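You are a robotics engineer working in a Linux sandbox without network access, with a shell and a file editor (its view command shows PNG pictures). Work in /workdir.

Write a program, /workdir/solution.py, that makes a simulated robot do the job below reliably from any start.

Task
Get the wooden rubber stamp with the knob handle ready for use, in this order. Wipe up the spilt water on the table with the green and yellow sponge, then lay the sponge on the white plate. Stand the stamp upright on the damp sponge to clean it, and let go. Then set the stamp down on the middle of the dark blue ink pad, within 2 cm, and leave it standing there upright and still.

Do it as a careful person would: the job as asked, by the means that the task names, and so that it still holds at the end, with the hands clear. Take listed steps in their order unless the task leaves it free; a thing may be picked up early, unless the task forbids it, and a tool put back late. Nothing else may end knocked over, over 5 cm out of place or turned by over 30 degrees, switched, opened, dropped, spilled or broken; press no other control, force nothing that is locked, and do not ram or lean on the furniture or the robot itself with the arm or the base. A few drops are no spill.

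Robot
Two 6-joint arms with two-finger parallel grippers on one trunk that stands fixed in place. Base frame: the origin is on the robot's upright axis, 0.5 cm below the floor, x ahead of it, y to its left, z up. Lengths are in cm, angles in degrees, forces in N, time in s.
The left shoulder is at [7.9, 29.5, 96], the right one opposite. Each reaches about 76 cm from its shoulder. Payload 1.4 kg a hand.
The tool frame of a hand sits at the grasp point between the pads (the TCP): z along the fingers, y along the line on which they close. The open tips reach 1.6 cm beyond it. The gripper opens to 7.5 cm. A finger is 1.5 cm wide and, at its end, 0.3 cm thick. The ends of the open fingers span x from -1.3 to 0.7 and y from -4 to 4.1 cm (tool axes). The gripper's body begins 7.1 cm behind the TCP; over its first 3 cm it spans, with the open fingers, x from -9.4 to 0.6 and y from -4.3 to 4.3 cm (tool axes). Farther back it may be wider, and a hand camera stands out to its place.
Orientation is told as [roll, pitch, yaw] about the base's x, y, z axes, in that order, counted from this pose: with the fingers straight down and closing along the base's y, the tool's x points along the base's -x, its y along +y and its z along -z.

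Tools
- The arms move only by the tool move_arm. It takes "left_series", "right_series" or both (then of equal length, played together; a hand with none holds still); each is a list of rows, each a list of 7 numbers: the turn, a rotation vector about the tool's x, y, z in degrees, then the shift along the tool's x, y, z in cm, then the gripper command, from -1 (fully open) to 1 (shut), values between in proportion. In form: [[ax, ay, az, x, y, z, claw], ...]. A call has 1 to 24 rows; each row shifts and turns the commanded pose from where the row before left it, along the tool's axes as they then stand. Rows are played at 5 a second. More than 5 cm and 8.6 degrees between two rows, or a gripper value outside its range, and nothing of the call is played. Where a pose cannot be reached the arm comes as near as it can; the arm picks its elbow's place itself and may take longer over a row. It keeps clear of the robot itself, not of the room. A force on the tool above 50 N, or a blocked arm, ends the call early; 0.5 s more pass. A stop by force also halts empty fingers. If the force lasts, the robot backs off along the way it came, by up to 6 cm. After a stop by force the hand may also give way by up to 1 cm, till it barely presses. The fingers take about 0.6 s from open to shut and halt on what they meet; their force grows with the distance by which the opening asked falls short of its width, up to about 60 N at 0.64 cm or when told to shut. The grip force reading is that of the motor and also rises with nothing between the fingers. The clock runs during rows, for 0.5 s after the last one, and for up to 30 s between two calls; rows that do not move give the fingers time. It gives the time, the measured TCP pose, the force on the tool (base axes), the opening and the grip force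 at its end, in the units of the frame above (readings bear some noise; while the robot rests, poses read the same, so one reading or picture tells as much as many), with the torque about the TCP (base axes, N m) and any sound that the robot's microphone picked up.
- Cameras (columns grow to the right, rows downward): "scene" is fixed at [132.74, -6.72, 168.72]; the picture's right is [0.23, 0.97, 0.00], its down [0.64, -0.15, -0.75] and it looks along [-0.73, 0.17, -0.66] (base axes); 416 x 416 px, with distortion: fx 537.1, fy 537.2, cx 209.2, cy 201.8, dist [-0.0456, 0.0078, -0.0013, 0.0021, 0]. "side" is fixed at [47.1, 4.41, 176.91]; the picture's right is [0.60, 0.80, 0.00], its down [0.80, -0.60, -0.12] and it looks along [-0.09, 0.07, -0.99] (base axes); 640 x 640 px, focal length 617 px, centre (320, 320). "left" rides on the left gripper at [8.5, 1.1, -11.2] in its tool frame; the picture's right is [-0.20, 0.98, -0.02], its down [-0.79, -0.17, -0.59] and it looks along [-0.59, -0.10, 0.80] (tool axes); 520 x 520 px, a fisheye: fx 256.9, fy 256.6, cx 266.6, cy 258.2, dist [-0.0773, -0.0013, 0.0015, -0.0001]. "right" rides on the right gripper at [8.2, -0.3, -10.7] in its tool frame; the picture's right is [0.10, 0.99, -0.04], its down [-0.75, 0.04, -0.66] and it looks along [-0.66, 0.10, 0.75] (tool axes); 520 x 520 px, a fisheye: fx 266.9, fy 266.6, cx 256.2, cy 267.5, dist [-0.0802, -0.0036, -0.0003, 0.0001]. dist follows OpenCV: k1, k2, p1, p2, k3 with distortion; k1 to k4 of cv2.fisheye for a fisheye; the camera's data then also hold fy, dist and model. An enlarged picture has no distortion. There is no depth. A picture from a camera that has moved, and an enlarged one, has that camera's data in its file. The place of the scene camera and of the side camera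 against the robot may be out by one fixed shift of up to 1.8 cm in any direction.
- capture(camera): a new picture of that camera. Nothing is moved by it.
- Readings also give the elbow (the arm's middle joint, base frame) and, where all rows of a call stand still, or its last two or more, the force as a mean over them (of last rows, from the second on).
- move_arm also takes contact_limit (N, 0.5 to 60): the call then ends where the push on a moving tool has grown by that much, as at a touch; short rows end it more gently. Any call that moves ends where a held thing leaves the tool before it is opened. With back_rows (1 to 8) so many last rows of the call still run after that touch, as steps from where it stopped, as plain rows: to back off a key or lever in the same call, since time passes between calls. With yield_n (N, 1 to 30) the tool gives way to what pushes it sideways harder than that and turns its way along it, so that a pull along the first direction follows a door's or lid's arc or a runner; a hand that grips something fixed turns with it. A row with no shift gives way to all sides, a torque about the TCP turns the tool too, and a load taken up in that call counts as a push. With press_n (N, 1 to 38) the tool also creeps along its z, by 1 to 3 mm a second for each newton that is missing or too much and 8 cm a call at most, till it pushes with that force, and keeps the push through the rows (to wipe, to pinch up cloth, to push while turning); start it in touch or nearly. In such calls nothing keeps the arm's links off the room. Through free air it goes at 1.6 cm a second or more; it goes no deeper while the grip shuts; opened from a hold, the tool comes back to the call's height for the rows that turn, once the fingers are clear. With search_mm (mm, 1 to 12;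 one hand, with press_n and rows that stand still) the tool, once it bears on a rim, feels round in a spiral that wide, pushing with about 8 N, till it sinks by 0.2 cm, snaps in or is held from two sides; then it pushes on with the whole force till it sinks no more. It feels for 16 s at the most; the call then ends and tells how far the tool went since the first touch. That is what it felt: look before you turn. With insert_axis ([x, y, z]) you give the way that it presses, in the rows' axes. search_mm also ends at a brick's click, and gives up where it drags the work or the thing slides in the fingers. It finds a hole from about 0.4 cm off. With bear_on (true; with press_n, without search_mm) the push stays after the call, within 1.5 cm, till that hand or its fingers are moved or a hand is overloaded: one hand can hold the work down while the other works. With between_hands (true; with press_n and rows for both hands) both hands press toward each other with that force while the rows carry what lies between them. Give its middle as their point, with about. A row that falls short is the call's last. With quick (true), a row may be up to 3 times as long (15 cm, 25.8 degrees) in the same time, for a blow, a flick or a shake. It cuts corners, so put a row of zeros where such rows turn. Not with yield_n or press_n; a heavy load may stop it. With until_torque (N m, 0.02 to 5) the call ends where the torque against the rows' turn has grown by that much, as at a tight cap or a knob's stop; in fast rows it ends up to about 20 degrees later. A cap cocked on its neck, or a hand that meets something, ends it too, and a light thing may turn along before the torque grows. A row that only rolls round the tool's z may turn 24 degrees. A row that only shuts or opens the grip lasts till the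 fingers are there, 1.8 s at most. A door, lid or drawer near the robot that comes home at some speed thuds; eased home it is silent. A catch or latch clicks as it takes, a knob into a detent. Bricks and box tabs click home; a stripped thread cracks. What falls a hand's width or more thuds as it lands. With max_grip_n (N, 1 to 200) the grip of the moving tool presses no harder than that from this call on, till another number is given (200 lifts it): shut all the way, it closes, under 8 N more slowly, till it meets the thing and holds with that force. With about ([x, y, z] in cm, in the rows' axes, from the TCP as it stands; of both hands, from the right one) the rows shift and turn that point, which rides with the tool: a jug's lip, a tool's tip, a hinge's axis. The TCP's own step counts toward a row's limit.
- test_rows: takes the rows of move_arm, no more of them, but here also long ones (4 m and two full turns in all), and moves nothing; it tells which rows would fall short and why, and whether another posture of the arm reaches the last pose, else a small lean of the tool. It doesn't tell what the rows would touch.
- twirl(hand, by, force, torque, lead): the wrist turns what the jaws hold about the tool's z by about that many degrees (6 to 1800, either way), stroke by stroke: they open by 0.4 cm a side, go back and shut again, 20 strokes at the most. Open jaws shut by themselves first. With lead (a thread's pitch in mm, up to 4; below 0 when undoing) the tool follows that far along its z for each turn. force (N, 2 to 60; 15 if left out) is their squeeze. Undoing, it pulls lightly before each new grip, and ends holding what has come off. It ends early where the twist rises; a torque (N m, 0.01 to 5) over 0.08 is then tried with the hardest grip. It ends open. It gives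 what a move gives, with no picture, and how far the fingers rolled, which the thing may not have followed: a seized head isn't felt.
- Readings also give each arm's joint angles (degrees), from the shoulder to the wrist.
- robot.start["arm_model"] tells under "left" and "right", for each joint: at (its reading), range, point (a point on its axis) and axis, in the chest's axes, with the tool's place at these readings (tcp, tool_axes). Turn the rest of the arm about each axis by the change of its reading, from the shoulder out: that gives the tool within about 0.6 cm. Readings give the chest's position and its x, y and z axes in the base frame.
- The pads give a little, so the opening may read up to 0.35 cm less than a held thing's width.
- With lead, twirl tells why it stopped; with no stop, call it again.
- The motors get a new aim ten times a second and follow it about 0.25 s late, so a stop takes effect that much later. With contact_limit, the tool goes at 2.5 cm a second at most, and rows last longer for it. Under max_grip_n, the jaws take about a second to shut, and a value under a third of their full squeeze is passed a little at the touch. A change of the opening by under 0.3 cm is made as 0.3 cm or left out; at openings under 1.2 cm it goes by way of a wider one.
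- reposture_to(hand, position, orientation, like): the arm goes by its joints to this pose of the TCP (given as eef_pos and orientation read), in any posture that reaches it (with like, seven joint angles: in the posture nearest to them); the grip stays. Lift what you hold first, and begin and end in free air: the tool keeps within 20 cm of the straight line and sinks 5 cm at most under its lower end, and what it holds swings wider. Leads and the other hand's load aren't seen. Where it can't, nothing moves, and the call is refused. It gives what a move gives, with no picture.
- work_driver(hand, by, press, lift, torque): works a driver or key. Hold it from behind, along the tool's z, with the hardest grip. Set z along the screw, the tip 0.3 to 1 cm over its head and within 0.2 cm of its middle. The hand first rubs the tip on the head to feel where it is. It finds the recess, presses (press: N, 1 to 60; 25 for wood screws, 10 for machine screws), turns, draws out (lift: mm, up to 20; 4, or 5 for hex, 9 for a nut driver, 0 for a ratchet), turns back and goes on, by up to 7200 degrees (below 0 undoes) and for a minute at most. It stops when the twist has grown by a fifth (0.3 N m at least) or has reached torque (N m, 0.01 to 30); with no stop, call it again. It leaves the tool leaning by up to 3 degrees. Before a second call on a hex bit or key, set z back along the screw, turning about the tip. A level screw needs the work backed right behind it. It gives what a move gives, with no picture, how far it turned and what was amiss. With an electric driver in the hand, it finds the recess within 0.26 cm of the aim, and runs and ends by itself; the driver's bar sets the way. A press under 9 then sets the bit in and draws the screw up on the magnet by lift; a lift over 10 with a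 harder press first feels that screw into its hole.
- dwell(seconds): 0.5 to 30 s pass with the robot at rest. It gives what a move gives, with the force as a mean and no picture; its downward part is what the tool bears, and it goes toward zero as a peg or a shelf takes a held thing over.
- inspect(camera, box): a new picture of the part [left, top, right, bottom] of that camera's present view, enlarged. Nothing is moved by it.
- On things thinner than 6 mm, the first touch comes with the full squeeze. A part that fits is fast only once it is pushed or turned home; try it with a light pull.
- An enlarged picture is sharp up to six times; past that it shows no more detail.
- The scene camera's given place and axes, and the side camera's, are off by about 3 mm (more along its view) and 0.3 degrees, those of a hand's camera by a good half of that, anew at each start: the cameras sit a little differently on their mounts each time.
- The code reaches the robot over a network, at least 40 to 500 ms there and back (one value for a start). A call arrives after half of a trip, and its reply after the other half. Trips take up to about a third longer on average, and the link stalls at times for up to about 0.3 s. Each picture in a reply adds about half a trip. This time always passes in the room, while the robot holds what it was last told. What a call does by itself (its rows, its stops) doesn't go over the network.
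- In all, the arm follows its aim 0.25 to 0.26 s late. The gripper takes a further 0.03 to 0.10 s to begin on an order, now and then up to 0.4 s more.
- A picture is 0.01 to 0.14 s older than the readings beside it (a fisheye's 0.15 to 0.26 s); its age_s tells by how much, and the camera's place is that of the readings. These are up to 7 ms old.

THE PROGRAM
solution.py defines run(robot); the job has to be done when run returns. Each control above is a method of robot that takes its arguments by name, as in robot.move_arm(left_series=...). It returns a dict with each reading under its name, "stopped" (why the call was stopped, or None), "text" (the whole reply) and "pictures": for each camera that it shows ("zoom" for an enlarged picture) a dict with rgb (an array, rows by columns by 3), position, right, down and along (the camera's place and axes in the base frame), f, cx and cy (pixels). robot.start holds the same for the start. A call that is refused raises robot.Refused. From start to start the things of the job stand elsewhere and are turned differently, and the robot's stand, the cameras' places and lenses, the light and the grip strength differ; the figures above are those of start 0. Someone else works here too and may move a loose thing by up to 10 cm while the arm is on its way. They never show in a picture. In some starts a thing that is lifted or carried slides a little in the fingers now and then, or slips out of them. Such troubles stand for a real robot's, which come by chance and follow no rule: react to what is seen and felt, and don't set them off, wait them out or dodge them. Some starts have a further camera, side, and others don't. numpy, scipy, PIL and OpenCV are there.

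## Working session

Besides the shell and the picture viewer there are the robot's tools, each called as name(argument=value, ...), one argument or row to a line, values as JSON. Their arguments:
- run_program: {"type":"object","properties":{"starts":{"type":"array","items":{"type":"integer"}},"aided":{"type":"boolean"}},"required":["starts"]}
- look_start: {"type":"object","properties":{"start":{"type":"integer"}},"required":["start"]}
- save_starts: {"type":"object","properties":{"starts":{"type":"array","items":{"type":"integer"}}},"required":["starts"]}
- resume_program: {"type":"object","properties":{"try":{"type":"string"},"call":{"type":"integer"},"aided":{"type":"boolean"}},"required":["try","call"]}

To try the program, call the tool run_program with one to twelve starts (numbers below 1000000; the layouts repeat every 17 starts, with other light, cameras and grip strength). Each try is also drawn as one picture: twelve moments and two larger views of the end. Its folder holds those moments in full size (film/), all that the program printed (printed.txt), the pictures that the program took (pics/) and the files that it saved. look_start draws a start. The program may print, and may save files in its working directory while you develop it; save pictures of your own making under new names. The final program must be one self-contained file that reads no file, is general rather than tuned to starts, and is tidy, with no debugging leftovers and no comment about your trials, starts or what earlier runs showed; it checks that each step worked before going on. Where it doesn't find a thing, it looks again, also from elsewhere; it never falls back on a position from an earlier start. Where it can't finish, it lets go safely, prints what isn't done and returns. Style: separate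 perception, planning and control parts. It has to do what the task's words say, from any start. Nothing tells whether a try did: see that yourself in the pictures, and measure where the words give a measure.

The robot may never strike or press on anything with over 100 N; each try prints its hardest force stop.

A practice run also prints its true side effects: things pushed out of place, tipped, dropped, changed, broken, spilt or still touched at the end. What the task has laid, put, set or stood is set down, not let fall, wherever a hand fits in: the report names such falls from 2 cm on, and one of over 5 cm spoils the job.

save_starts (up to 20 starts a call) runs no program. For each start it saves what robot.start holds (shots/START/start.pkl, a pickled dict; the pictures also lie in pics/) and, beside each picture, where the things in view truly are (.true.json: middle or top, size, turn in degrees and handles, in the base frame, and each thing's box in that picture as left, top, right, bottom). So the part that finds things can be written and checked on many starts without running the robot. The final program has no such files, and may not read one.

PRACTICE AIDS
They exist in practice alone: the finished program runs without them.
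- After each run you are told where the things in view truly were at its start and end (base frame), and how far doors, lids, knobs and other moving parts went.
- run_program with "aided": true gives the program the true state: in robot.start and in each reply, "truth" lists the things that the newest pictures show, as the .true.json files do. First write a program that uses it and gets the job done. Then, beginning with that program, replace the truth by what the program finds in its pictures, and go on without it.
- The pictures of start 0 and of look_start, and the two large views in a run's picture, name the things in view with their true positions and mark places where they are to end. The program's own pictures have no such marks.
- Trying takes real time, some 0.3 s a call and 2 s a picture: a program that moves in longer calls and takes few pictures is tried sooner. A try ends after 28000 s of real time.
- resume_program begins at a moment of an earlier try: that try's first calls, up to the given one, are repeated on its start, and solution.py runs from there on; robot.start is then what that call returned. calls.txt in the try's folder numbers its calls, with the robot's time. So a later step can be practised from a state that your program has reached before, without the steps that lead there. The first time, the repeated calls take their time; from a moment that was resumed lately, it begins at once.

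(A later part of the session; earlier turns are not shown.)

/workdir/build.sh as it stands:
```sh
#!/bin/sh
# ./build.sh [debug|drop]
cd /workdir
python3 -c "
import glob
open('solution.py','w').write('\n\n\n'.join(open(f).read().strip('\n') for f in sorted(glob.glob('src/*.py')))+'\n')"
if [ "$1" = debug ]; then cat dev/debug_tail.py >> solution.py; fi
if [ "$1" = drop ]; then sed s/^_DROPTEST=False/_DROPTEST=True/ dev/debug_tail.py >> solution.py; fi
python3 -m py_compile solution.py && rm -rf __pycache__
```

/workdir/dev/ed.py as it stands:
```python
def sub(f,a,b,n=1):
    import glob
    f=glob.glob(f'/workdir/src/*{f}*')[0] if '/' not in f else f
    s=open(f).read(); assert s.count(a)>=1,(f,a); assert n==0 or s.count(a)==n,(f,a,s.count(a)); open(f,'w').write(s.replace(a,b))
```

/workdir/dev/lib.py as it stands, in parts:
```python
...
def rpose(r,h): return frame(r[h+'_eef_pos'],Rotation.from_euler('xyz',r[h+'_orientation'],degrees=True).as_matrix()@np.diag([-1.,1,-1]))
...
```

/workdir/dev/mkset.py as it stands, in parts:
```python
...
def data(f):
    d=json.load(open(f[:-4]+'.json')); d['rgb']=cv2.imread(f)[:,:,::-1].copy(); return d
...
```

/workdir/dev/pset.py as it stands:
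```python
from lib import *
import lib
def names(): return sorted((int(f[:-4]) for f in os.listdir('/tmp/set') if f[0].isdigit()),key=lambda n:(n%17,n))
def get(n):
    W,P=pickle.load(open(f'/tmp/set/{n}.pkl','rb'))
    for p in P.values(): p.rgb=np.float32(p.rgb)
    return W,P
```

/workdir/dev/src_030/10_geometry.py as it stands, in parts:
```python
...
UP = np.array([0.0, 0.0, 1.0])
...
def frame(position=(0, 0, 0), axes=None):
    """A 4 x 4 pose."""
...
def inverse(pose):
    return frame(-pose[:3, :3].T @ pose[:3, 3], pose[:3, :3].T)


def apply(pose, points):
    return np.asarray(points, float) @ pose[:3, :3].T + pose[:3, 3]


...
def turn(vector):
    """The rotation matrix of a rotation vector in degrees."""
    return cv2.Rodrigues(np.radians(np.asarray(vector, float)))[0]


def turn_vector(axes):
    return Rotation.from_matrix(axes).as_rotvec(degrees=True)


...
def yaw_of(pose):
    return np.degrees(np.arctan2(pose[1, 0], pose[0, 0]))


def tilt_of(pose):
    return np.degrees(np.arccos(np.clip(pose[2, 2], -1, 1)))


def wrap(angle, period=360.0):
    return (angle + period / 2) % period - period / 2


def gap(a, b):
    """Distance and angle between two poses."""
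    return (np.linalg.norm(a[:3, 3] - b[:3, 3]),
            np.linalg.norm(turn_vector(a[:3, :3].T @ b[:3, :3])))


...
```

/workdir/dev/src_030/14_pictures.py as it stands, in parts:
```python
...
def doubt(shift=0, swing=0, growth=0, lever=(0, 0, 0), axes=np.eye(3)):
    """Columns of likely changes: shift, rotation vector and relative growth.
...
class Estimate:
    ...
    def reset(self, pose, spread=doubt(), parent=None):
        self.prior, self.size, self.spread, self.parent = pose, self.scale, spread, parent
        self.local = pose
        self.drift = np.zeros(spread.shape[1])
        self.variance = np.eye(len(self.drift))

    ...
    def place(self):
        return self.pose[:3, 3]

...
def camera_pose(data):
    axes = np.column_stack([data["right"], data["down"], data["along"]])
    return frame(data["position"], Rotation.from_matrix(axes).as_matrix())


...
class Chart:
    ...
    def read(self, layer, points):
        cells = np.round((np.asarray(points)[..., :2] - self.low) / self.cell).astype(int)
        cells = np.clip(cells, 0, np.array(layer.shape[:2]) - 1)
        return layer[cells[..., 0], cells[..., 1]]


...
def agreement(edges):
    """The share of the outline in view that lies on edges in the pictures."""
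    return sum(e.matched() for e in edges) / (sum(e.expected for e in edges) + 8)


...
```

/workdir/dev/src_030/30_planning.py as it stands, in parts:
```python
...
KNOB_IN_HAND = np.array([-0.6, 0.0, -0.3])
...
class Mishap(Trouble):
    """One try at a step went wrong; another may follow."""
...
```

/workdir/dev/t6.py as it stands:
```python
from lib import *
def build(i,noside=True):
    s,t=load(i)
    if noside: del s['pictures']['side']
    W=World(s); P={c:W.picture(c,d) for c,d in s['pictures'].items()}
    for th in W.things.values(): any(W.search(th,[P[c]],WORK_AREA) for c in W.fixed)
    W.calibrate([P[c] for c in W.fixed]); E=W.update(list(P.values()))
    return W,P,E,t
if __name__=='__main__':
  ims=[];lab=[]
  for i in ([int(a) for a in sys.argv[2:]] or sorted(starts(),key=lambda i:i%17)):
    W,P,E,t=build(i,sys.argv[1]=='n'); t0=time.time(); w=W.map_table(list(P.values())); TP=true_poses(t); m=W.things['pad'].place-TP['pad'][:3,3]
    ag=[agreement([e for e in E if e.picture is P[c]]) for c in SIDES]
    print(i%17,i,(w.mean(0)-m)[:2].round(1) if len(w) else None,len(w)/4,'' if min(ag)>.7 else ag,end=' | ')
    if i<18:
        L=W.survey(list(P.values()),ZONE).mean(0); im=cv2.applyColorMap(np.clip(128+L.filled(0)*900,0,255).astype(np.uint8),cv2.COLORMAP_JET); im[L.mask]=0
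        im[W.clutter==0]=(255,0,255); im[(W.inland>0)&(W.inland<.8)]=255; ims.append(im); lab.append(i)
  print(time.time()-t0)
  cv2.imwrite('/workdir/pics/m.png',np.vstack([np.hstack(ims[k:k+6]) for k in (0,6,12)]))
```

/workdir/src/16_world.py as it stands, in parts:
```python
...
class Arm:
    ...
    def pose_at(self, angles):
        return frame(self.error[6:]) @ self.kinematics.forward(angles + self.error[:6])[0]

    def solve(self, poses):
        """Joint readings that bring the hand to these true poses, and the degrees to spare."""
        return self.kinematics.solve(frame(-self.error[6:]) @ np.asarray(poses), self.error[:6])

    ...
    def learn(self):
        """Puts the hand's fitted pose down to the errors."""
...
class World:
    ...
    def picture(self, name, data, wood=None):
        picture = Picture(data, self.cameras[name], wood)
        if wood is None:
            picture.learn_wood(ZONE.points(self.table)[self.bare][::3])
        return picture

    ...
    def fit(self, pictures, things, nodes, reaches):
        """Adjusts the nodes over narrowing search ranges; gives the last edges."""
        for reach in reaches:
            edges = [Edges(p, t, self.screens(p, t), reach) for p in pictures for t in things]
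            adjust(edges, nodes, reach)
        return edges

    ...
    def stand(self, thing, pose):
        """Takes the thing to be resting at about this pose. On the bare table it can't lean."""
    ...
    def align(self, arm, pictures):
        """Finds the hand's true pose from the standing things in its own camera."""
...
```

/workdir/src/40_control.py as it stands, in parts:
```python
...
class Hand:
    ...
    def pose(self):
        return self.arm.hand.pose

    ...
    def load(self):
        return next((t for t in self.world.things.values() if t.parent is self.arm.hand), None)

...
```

View /workdir/pics/m.png

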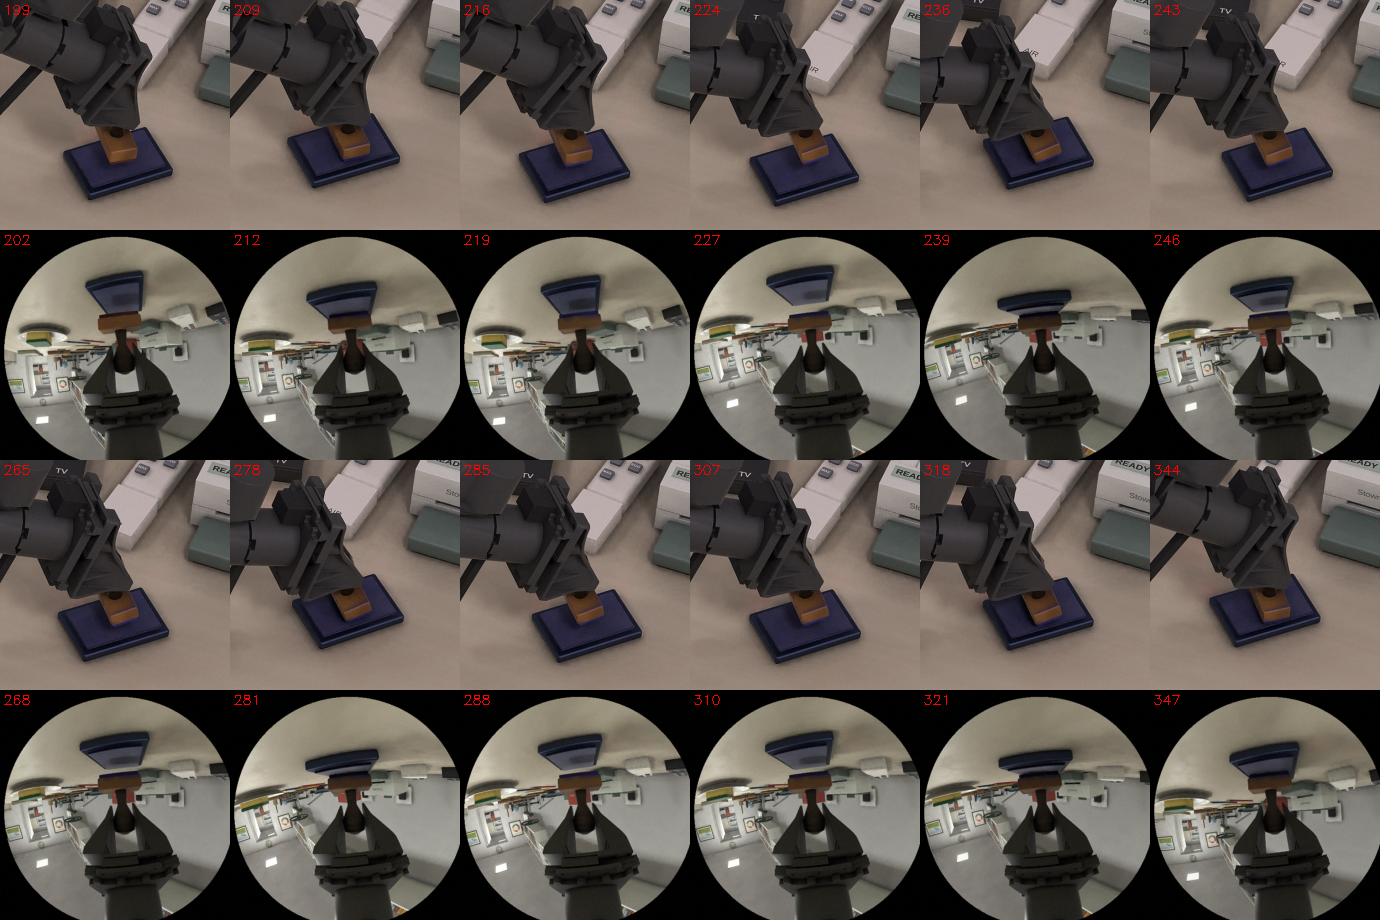

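```bash
cd /workdir/dev && cat > t49.py <<'E'
from pset import *
from mkset import data
d='../runs/030_start612'
fs=sorted(glob.glob(d+'/pics/*.png'),key=lambda f:int(os.path.basename(f).split('_')[0]))
pc=[int(c.split()[0]) for c in open(d+'/calls.txt').read().splitlines() if 'capture' in c or 'inspect' in c]
F=dict(zip(pc,[f for f in fs if not os.path.basename(f).startswith('000')]))
W,P=get(612); a=W.arms['left']; s=load(612)[0]; mount=inverse(rpose(s,'left'))@camera_pose(s['pictures']['left']); st,pad=W.things['stamp'],W.things['pad']
for k in [191,198,208,215,223,235,242,250,264,277,284,292,306,317,324,332,343]:
    T=camera_pose(data(F[k+4]))@inverse(mount); a.read_pose=T; a.angles=a.kinematics.solve(T[None],0)[0][0]; a.hand.reset(a.pose_at(a.angles)); a.opening=2.85; W.cover={}
    pics=[W.picture('scene',data(F[k+1]),P['scene'].wood),W.picture('side',data(F[k+3]),P['side'].wood)]
    st.known=False; W.stand(pad,pad.pose); W.fit(pics,[pad],[pad],(1.5,.8,.4,.3)); st.known=True; best=(0,)
    hp=W.picture('left',data(F[k+4])); W.align(a,[hp]); a.learn(); pics.append(hp)
    for sw in (0,10,-10,20,-20):
        knob=apply(a.hand.pose,KNOB_IN_HAND); R=turn([0,sw,0])@turn([0,0,yaw_of(a.hand.pose)+95]); st.reset(frame(knob-6*R[:,2],R),doubt(1,10)); e=W.fit(pics,[st],[st],(1.5,1,.6,.3,.3))
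        if agreement(e)>best[0]: best=(agreement(e),st.pose)
    st.reset(best[1]); L=inverse(a.hand.pose)@st.pose
    print(k,'read',T[:3,3],f'T{180-tilt_of(T):.0f}/{180-tilt_of(a.hand.pose):.0f} cam z {apply(a.hand.pose,a.housing)[:,2].min()-W.table:.1f} q4 {a.angles[3]:.0f} | {best[0]:.2f} foot',(st.place-[0,0,W.table]).round(1),'lean',np.degrees(st.pose[:2,2]).round(),'knob',apply(L,6*UP).round(1),f'slant {tilt_of(L):.0f} pad',pad.place[:2].round(1))
E
python3 t49.py
```

```text
191 read [66.54  3.3  89.99] T57/52 cam z 10.8 q4 10 | 0.91 foot [66.5  3.4  6.3] lean [ 2. -3.] knob [-0.6  0.  -0.5] slant 125 pad [57.8 28.5]
198 read [56.99 28.79 87.11] T57/53 cam z 8.2 q4 -20 | 0.90 foot [57.  28.   3.9] lean [ 3. -0.] knob [-0.5 -0.  -0.6] slant 124 pad [57.8 28.4]
208 read [57.92 29.35 84.62] T60/57 cam z 4.8 q4 -30 | 0.75 foot [58.2 28.6  1.8] lean [11. -0.] knob [-1.2 -0.   0. ] slant 112 pad [58.1 28.4]
215 read [57.08 29.36 86.43] T58/53 cam z 7.2 q4 -22 | 0.76 foot [57.  28.7  3.4] lean [15.  0.] knob [-1.2 -0.   0.1] slant 112 pad [58.  28.4]
223 read [56.46 29.15 87.59] T71/64 cam z 4.5 q4 -47 | 0.51 foot [58.3 28.5  3.3] lean [2. 2.] knob [-1.2  0.   0.1] slant 114 pad [58.  28.4]
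235 read [57.58 29.01 84.94] T74/69 cam z -0.2 q4 -59 | 0.48 foot [61.4 28.3 -0.4] lean [-2. -1.] knob [-0.6 -0.  -0.3] slant 113 pad [59.5 28.3]
242 read [56.34 29.01 86.82] T69/63 cam z 1.5 q4 -45 | 0.60 foot [58.3 28.8 -0.3] lean [21. -4.] knob [ 0.7  0.3 -1.7] slant 95 pad [58.7 28.4]
250 read [58.1  28.71 87.09] T55/50 cam z 8.9 q4 -15 | 0.84 foot [57.7 28.   4.4] lean [18. -0.] knob [-1.2 -0.   0.1] slant 112 pad [58.7 28.4]
264 read [57.11 28.99 86.76] T71/65 cam z 5.0 q4 -48 | 0.55 foot [58.3 28.1  4.1] lean [10. -2.] knob [-1.  -0.1 -0.1] slant 106 pad [58.6 28.4]
277 read [58.29 28.92 84.97] T75/70 cam z 1.6 q4 -58 | 0.49 foot [59.9 28.8  1.7] lean [-6. -6.] knob [-0.7 -0.2 -0.3] slant 117 pad [60.3 28.3]
284 read [57.28 28.97 87.09] T70/67 cam z 4.2 q4 -46 | 0.70 foot [58.5 28.6  4. ] lean [ 2. -3.] knob [-1.2 -0.1  0. ] slant 112 pad [59.6 28.4]
292 read [59.03 28.73 87.11] T56/53 cam z 8.3 q4 -15 | 0.70 foot [58.8 28.1  4.2] lean [16.  3.] knob [-1.2 -0.1  0.1] slant 111 pad [59.6 28.4]
306 read [58.02 29.13 86.82] T71/67 cam z 3.6 q4 -47 | 0.61 foot [59.6 28.6  3.4] lean [1. 3.] knob [-1.2 -0.   0. ] slant 112 pad [59.6 28.4]
317 read [59.08 29.04 85.01] T75/72 cam z 0.8 q4 -57 | 0.50 foot [61.2 28.3  1.7] lean [-1.  4.] knob [-1.   0.1 -0. ] slant 109 pad [61.  28.3]
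324 read [57.98 29.03 86.71] T70/65 cam z 3.4 q4 -45 | 0.47 foot [59.3 28.5  2.7] lean [17.  2.] knob [-1.1 -0.1 -0. ] slant 98 pad [60.4 28.4]
332 read [58.81 29.17 87.36] T68/64 cam z 4.4 q4 -39 | 0.47 foot [60.1 28.7  3.4] lean [16.  1.] knob [-1.1 -0.   0.1] slant 100 pad [60.4 28.4]
343 read [60.55 28.86 84.65] T61/56 cam z 5.0 q4 -28 | 0.71 foot [60.9 28.2  1.6] lean [12.  1.] knob [-1.1 -0.  -0. ] slant 113 pad [60.9 28.4]
```

```bash
cd /workdir/dev && python3 - <<'E'
from ed import sub
sub('pictures','''        """Whether it stands level on that point, its middle within the radius."""
        tilt = tilt_of(self.pose)
        return ((tilt < 10 if self.name == "stamp" else abs(wrap(tilt, 180)) < 10)
''','''        """Whether it stands level on that point, or will once let go, within the radius."""
        tilt, lean = tilt_of(self.pose), 15 if self.parent else 10
        return ((tilt < lean if self.name == "stamp" else abs(wrap(tilt, 180)) < 10)
''')
sub('planning','''def lookout(''','''def touchdown(load, goal):
    """The tool's pose that sets the load down at the goal.

    Rather than lay the hand very flat, it leaves a part of the load's lean to settle by itself.
    """
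    lean = turn_vector(load.pose[:3, :3] @ goal[:3, :3].T)
    tools = [frame(goal[:3, 3], turn(share * lean) @ goal[:3, :3]) @ inverse(load.local)
             for share in (0, 0.25, 0.5)]
    return min(tools, key=lambda tool: max(180 - tilt_of(tool), 60))


def lookout(''')
sub('control','''        if gap(thing.pose, goal)[1] > 12:
            raise Mishap(f"the {thing.name} has turned in the fingers")
        tool = goal @ inverse(thing.local)
''','''        tool = touchdown(thing, goal)
        if gap(hand.pose, tool)[1] > 12:
            raise Mishap(f"the {thing.name} has turned in the fingers")
''')
E
export OMP_NUM_THREADS=1 OPENBLAS_NUM_THREADS=1; (python3 sim.py plain 0 0 6 7 11 15 > /tmp/a.txt 2>&1 & python3 sim.py slip 1 0 3 7 11 > /tmp/b.txt 2>&1; wait); cat /tmp/a.txt /tmp/b.txt | cut -c1-260; cd .. && ./build.sh debug && python3 - <<'E'
import pickle
for n in (623,612,640): print(n,int(pickle.load(open(f'/workdir/shots/{n}/start.pkl','rb'))['pictures']['scene']['rgb'].sum())%2)
E
cat dev/scan.py
```

```text
0 l+spo45 -45@0.6 l+sta50 -50@3.8 l+sta50 -50@1.4 | room 1.2 spare 4 top 5 calls 61 cpu 10 | ok
6 l+spo0 -0@0.0 r+spo10 -10@0.6 r+sta50 -50@3.8 r+sta45 -45@1.4 | room 1.2 spare 6 top 5 calls 78 cpu 12 | ok
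7 l+spo0 -0@0.0 r+spo10 -10@0.6 r+sta10 -10@3.8 l+sta50 -50@1.4 | room 0.6 spare 6 top 5 calls 79 cpu 12 | ok
11 l+spo0 -0@0.0 r+spo20 -20@0.6 r+sta38 -38@3.8 r+sta38 -38@1.4 | room 1.2 spare 3 top 5 calls 77 cpu 12 | ok
15 l+spo28 -28@0.0 r+spo12 -12@0.6 r+sta55 -55@0.0 r+sta10 -10@3.8 r+sta10 -10@1.4 | room 1.1 spare 9 top 5 calls 92 cpu 14 | ok
0 l+spo45 slip90[29. 17.] | room 1.4 spare 4 top 3 calls 67 cpu 13 | the sponge has slipped; the sponge stands on its edge; STOPPED: THE SPONGE STANDS ON ITS EDGE. 
3 r+spo28 slip180[27. 17.] r+spo28 -28@0.6 l+sta60 -60@3.8 l+sta60 -60@1.4 | room 1.4 spare 5 top 5 calls 84 cpu 15 | the sponge has slipped; ok
7 l+spo0 slip90[44. 10.] | room 2.9 spare 8 top 3 calls 58 cpu 12 | the sponge has slipped; the sponge stands on its edge; STOPPED: THE SPONGE STANDS ON ITS EDGE. 
11 l+spo0 slip180[22. 22.] l+spo12 -12@0.0 r+spo20 -20@0.6 r+sta38 -38@3.8 r+sta38 -38@1.4 | room 1.2 spare 3 top 5 calls 96 cpu 15 | the sponge has slipped; ok
623 1
612 0
640 1
import re,glob,sys,numpy as np
for f in sorted(glob.glob(f'/workdir/runs/{sys.argv[1]}*/debug.txt')):
    last={}; ev=[]; cpu=0; T=open(f).read()
    for l in T.splitlines():
        m=re.match(r'\s+look (\d+): (.*) cpu ([\d.]+)',l)
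        if 'water left' in l: w=l.split(); ev.append(f'W{w[2]}/{float(w[4]):.2f}')
        if l.startswith('DROPTEST'): ev.append('DROP')
        if '>grip' in l and 'take>' in l and (not ev or ev[-1]!='+'+l.split()[2]): ev.append('+'+l.split()[2])
        if 'let_go>grip' in l and ev[-1]!='-': ev.append('-')
        if not m: continue
        cpu+=float(m[3])
        for p in m[2].split(' | '):
            n=p[:3]; held='*' in p
            if 'UNSEEN' in p or '???' in p: ev.append(f'{n}{"*"*held}?{m[1]}')
            v=re.search(r'\[(.*?)\] z(\S+) tilt (\d+)',p)
            if v:
                x=np.array(v[1].split(),float)
                if n in last and not held and np.linalg.norm(x-last[n])>1: ev.append(f'{n}MOVED{np.linalg.norm(x-last[n]):.1f}@{m[1]}')
                if int(v[3])>7: ev.append(f'{n}{"*"*held}tilt{v[3]}@{m[1]}')
                last[n]=x
    print(f.split('/')[3],T[7],f'lookcpu {cpu:.0f} stops {T.count("left the tool")}',' '.join(ev))
```

run_program(
  starts=[623,612,521,313],
)

```text
start 623: the program ran to its end; ended at 226 s after 214 calls; force stops 0; side effects: none; picture: runs/034_start623/film.png
truly, at the start (base frame, cm): sponge middle [33.4, -1.1, 77.5]; side plate middle [56.3, -18.9, 76.8], turned 143.0 degrees; rubber stamp middle [47.1, 15.1, 79.8], turned 28.0 degrees; ink pad middle [52.3, 7.8, 76.6], turned -74.0 degrees
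truly, at the end (base frame, cm): sponge middle [56.3, -19.1, 78.1]; side plate middle [56.3, -18.9, 76.8], turned 143.0 degrees; rubber stamp middle [52.5, 7.9, 81.2], turned 9.0 degrees; ink pad middle [52.3, 7.8, 76.6], turned -74.0 degrees; loan scanner middle [40.0, 54.2, 93.1], turned -47.0 degrees; loan scanner return button middle [50.9, 58.9, 81.6], slid to -0.0 (shut 0.0, open 0.3)
truly, parts that move: loan scanner return button slides from 0 (shut) to 3 (open) mm: -0 at the start, -0 to -0 on the way, -0 at the end; loan scanner lend button slides from 0 (shut) to 3 (open) mm: -0 at the start, -0 to -0 on the way, -0 at the end; air conditioner remote turbo button slides from 0 (shut) to 2 (open) mm: -0 at the start, -0 to -0 on the way, -0 at the end; television remote three button slides from 0 (shut) to 2 (open) mm: -0 at the start, -0 to -0 on the way, -0 at the end; television remote back button slides from 0 (shut) to 2 (open) mm: -0 at the start, -0 to -0 on the way, -0 at the end; label printer print button slides from 0 (shut) to 3 (open) mm: -0 at the start, -0 to -0 on the way, -0 at the end; air conditioner remote eco button slides from 0 (shut) to 2 (open) mm: -0 at the start, -0 to -0 on the way, -0 at the end; pedestal bindery drawer slides from 0 (shut) to 380 (open) mm: 66.5 at the start, 66.5 to 66.5 on the way, 66.5 at the end
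NOSIDE 1 | Done

start 612: the program ran to its end; ended at 198 s after 226 calls; force stops 0; side effects: none; picture: runs/034_start612/film.png
truly, at the start (base frame, cm): sponge middle [41.7, -2.6, 78.1]; side plate middle [66.9, 4.4, 77.4], turned 18.0 degrees; rubber stamp middle [51.0, 8.8, 80.4], turned 69.0 degrees; ink pad middle [57.4, 28.9, 77.2], turned -173.0 degrees; pedestal pen drawer middle [35.2, 35.4, 55.3], slid to 5.59 (shut 0.0, open 38.0)
truly, at the end (base frame, cm): sponge middle [67.2, 4.3, 78.7]; side plate middle [66.9, 4.4, 77.4], turned 18.0 degrees; rubber stamp middle [58.2, 29.0, 81.8], turned 90.0 degrees; ink pad middle [57.8, 28.9, 77.2], turned -174.0 degrees; loan scanner middle [38.7, 58.9, 93.7], turned -39.0 degrees
truly, parts that move: pedestal pen drawer slides from 0 (shut) to 380 (open) mm: 55.9 at the start, 55.9 to 55.9 on the way, 55.9 at the end; pedestal bindery drawer slides from 0 (shut) to 380 (open) mm: 69.1 at the start, 69.1 to 69.1 on the way, 69.1 at the end; television remote three button slides from 0 (shut) to 2 (open) mm: -0 at the start, -0 to -0 on the way, -0 at the end; television remote back button slides from 0 (shut) to 2 (open) mm: -0 at the start, -0 to -0 on the way, -0 at the end; label printer print button slides from 0 (shut) to 3 (open) mm: -0 at the start, -0 to -0 on the way, -0 at the end; air conditioner remote turbo button slides from 0 (shut) to 2 (open) mm: -0 at the start, -0 to -0 on the way, -0 at the end; air conditioner remote eco button slides from 0 (shut) to 2 (open) mm: -0 at the start, -0 to -0 on the way, -0 at the end; air conditioner remote cooler button slides from 0 (shut) to 2 (open) mm: -0 at the start, -0 to -0 on the way, -0 at the end
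NOSIDE 0 | Done

start 521: the program ran to its end; ended at 282 s after 224 calls; force stops 0; side effects: none; picture: runs/034_start521/film.png
truly, at the start (base frame, cm): sponge middle [33.4, -1.1, 77.5]; side plate middle [56.3, -19.0, 76.8], turned 143.0 degrees; rubber stamp middle [47.1, 15.0, 79.8], turned 28.0 degrees; ink pad middle [52.3, 7.7, 76.6], turned -74.0 degrees
truly, at the end (base frame, cm): sponge middle [55.9, -18.9, 78.1]; side plate middle [56.2, -19.0, 76.8], turned 143.0 degrees; rubber stamp middle [52.5, 7.9, 81.2], turned 20.0 degrees; ink pad middle [52.3, 7.8, 76.6], turned -74.0 degrees; loan scanner middle [40.1, 54.2, 93.1], turned -47.0 degrees; loan scanner return button middle [51.0, 58.8, 81.6], slid to -0.0 (shut 0.0, open 0.3); loan scanner lend button middle [45.5, 64.7, 81.6], slid to -0.0 (shut 0.0, open 0.3)
truly, parts that move: loan scanner return button slides from 0 (shut) to 3 (open) mm: -0 at the start, -0 to -0 on the way, -0 at the end; loan scanner lend button slides from 0 (shut) to 3 (open) mm: -0 at the start, -0 to -0 on the way, -0 at the end; air conditioner remote turbo button slides from 0 (shut) to 2 (open) mm: -0 at the start, -0 to -0 on the way, -0 at the end; television remote three button slides from 0 (shut) to 2 (open) mm: -0 at the start, -0 to -0 on the way, -0 at the end; television remote back button slides from 0 (shut) to 2 (open) mm: -0 at the start, -0 to -0 on the way, -0 at the end; label printer print button slides from 0 (shut) to 3 (open) mm: -0 at the start, -0 to -0 on the way, -0 at the end; air conditioner remote eco button slides from 0 (shut) to 2 (open) mm: -0 at the start, -0 to -0 on the way, -0 at the end; pedestal bindery drawer slides from 0 (shut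) to 380 (open) mm: 66.5 at the start, 66.5 to 66.5 on the way, 66.5 at the end
NOSIDE 1 | Done

start 313: the program ran to its end; ended at 251 s after 218 calls; force stops 0; side effects: none; picture: runs/034_start313/film.png
truly, at the start (base frame, cm): sponge middle [31.6, -8.0, 78.5]; side plate middle [46.3, -20.6, 77.9], turned -6.0 degrees; rubber stamp middle [29.8, 9.1, 80.8], turned 27.0 degrees; ink pad middle [52.2, 16.6, 77.6], turned 121.0 degrees
truly, at the end (base frame, cm): sponge middle [46.5, -20.6, 79.1]; side plate middle [46.3, -20.6, 77.9], turned -6.0 degrees; rubber stamp middle [52.5, 16.7, 82.2], turned 9.0 degrees; ink pad middle [52.2, 16.6, 77.6], turned 121.0 degrees; loan scanner middle [45.1, 51.8, 94.1], turned -51.0 degrees; loan scanner return button middle [56.3, 55.7, 82.6], slid to -0.0 (shut 0.0, open 0.3); loan scanner lend button middle [51.3, 61.9, 82.6], slid to -0.0 (shut 0.0, open 0.3)
truly, parts that move: loan scanner return button slides from 0 (shut) to 3 (open) mm: -0 at the start, -0 to -0 on the way, -0 at the end; loan scanner lend button slides from 0 (shut) to 3 (open) mm: -0 at the start, -0 to -0 on the way, -0 at the end; label printer print button slides from 0 (shut) to 3 (open) mm: -0 at the start, -0 to -0 on the way, -0 at the end; television remote back button slides from 0 (shut) to 2 (open) mm: -0 at the start, -0 to -0 on the way, -0 at the end; television remote three button slides from 0 (shut) to 2 (open) mm: -0 at the start, -0 to -0 on the way, -0 at the end; pedestal pen drawer slides from 0 (shut) to 380 (open) mm: 41.9 at the start, 41.9 to 41.9 on the way, 41.9 at the end; pedestal bindery drawer slides from 0 (shut) to 380 (open) mm: 0 at the start, 0 to 0 on the way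, 0 at the end; label printer lid turns from 0 (shut) to 100 (open) degrees: -0 at the start, -0 to -0 on the way, -0 at the end
NOSIDE 1 | Done
```

```bash
cd /workdir && python3 dev/scan.py 034 && for n in 623 521 313; do grep -c 'survey>views' runs/034_start$n/debug.txt; grep 'water left' runs/034_start$n/debug.txt; done; ./build.sh && md5sum solution.py && awk 'length>100' solution.py; grep -n -i -e debug -e truth -e pickle -e 'open(' solution.py; python3 -m pyflakes solution.py 2>&1 | head
```

```text
034_start313 1 lookcpu 19 stops 1 +l W0/1.00 - +r - +r - +l -
034_start521 1 lookcpu 19 stops 2 +l W0/1.00 - +r - +r - +r -
034_start612 0 lookcpu 19 stops 1 +l W0/1.00 - +l - +l -
034_start623 1 lookcpu 21 stops 1 +l W0/1.00 - +r - +r - +r -
1
   water left 0 shown 1.0 puddle [22.24 19.29 75.59] 34.0
2
   water left 0 shown 1.0 puddle [24.09 18.35 75.39] 34.75
1
   water left 0 shown 1.0 puddle [25.06 16.82 76.35] 33.25
37c5d85659e2070c4c283f0d66d23e1b  solution.py
python3.13: No module named pyflakes
```

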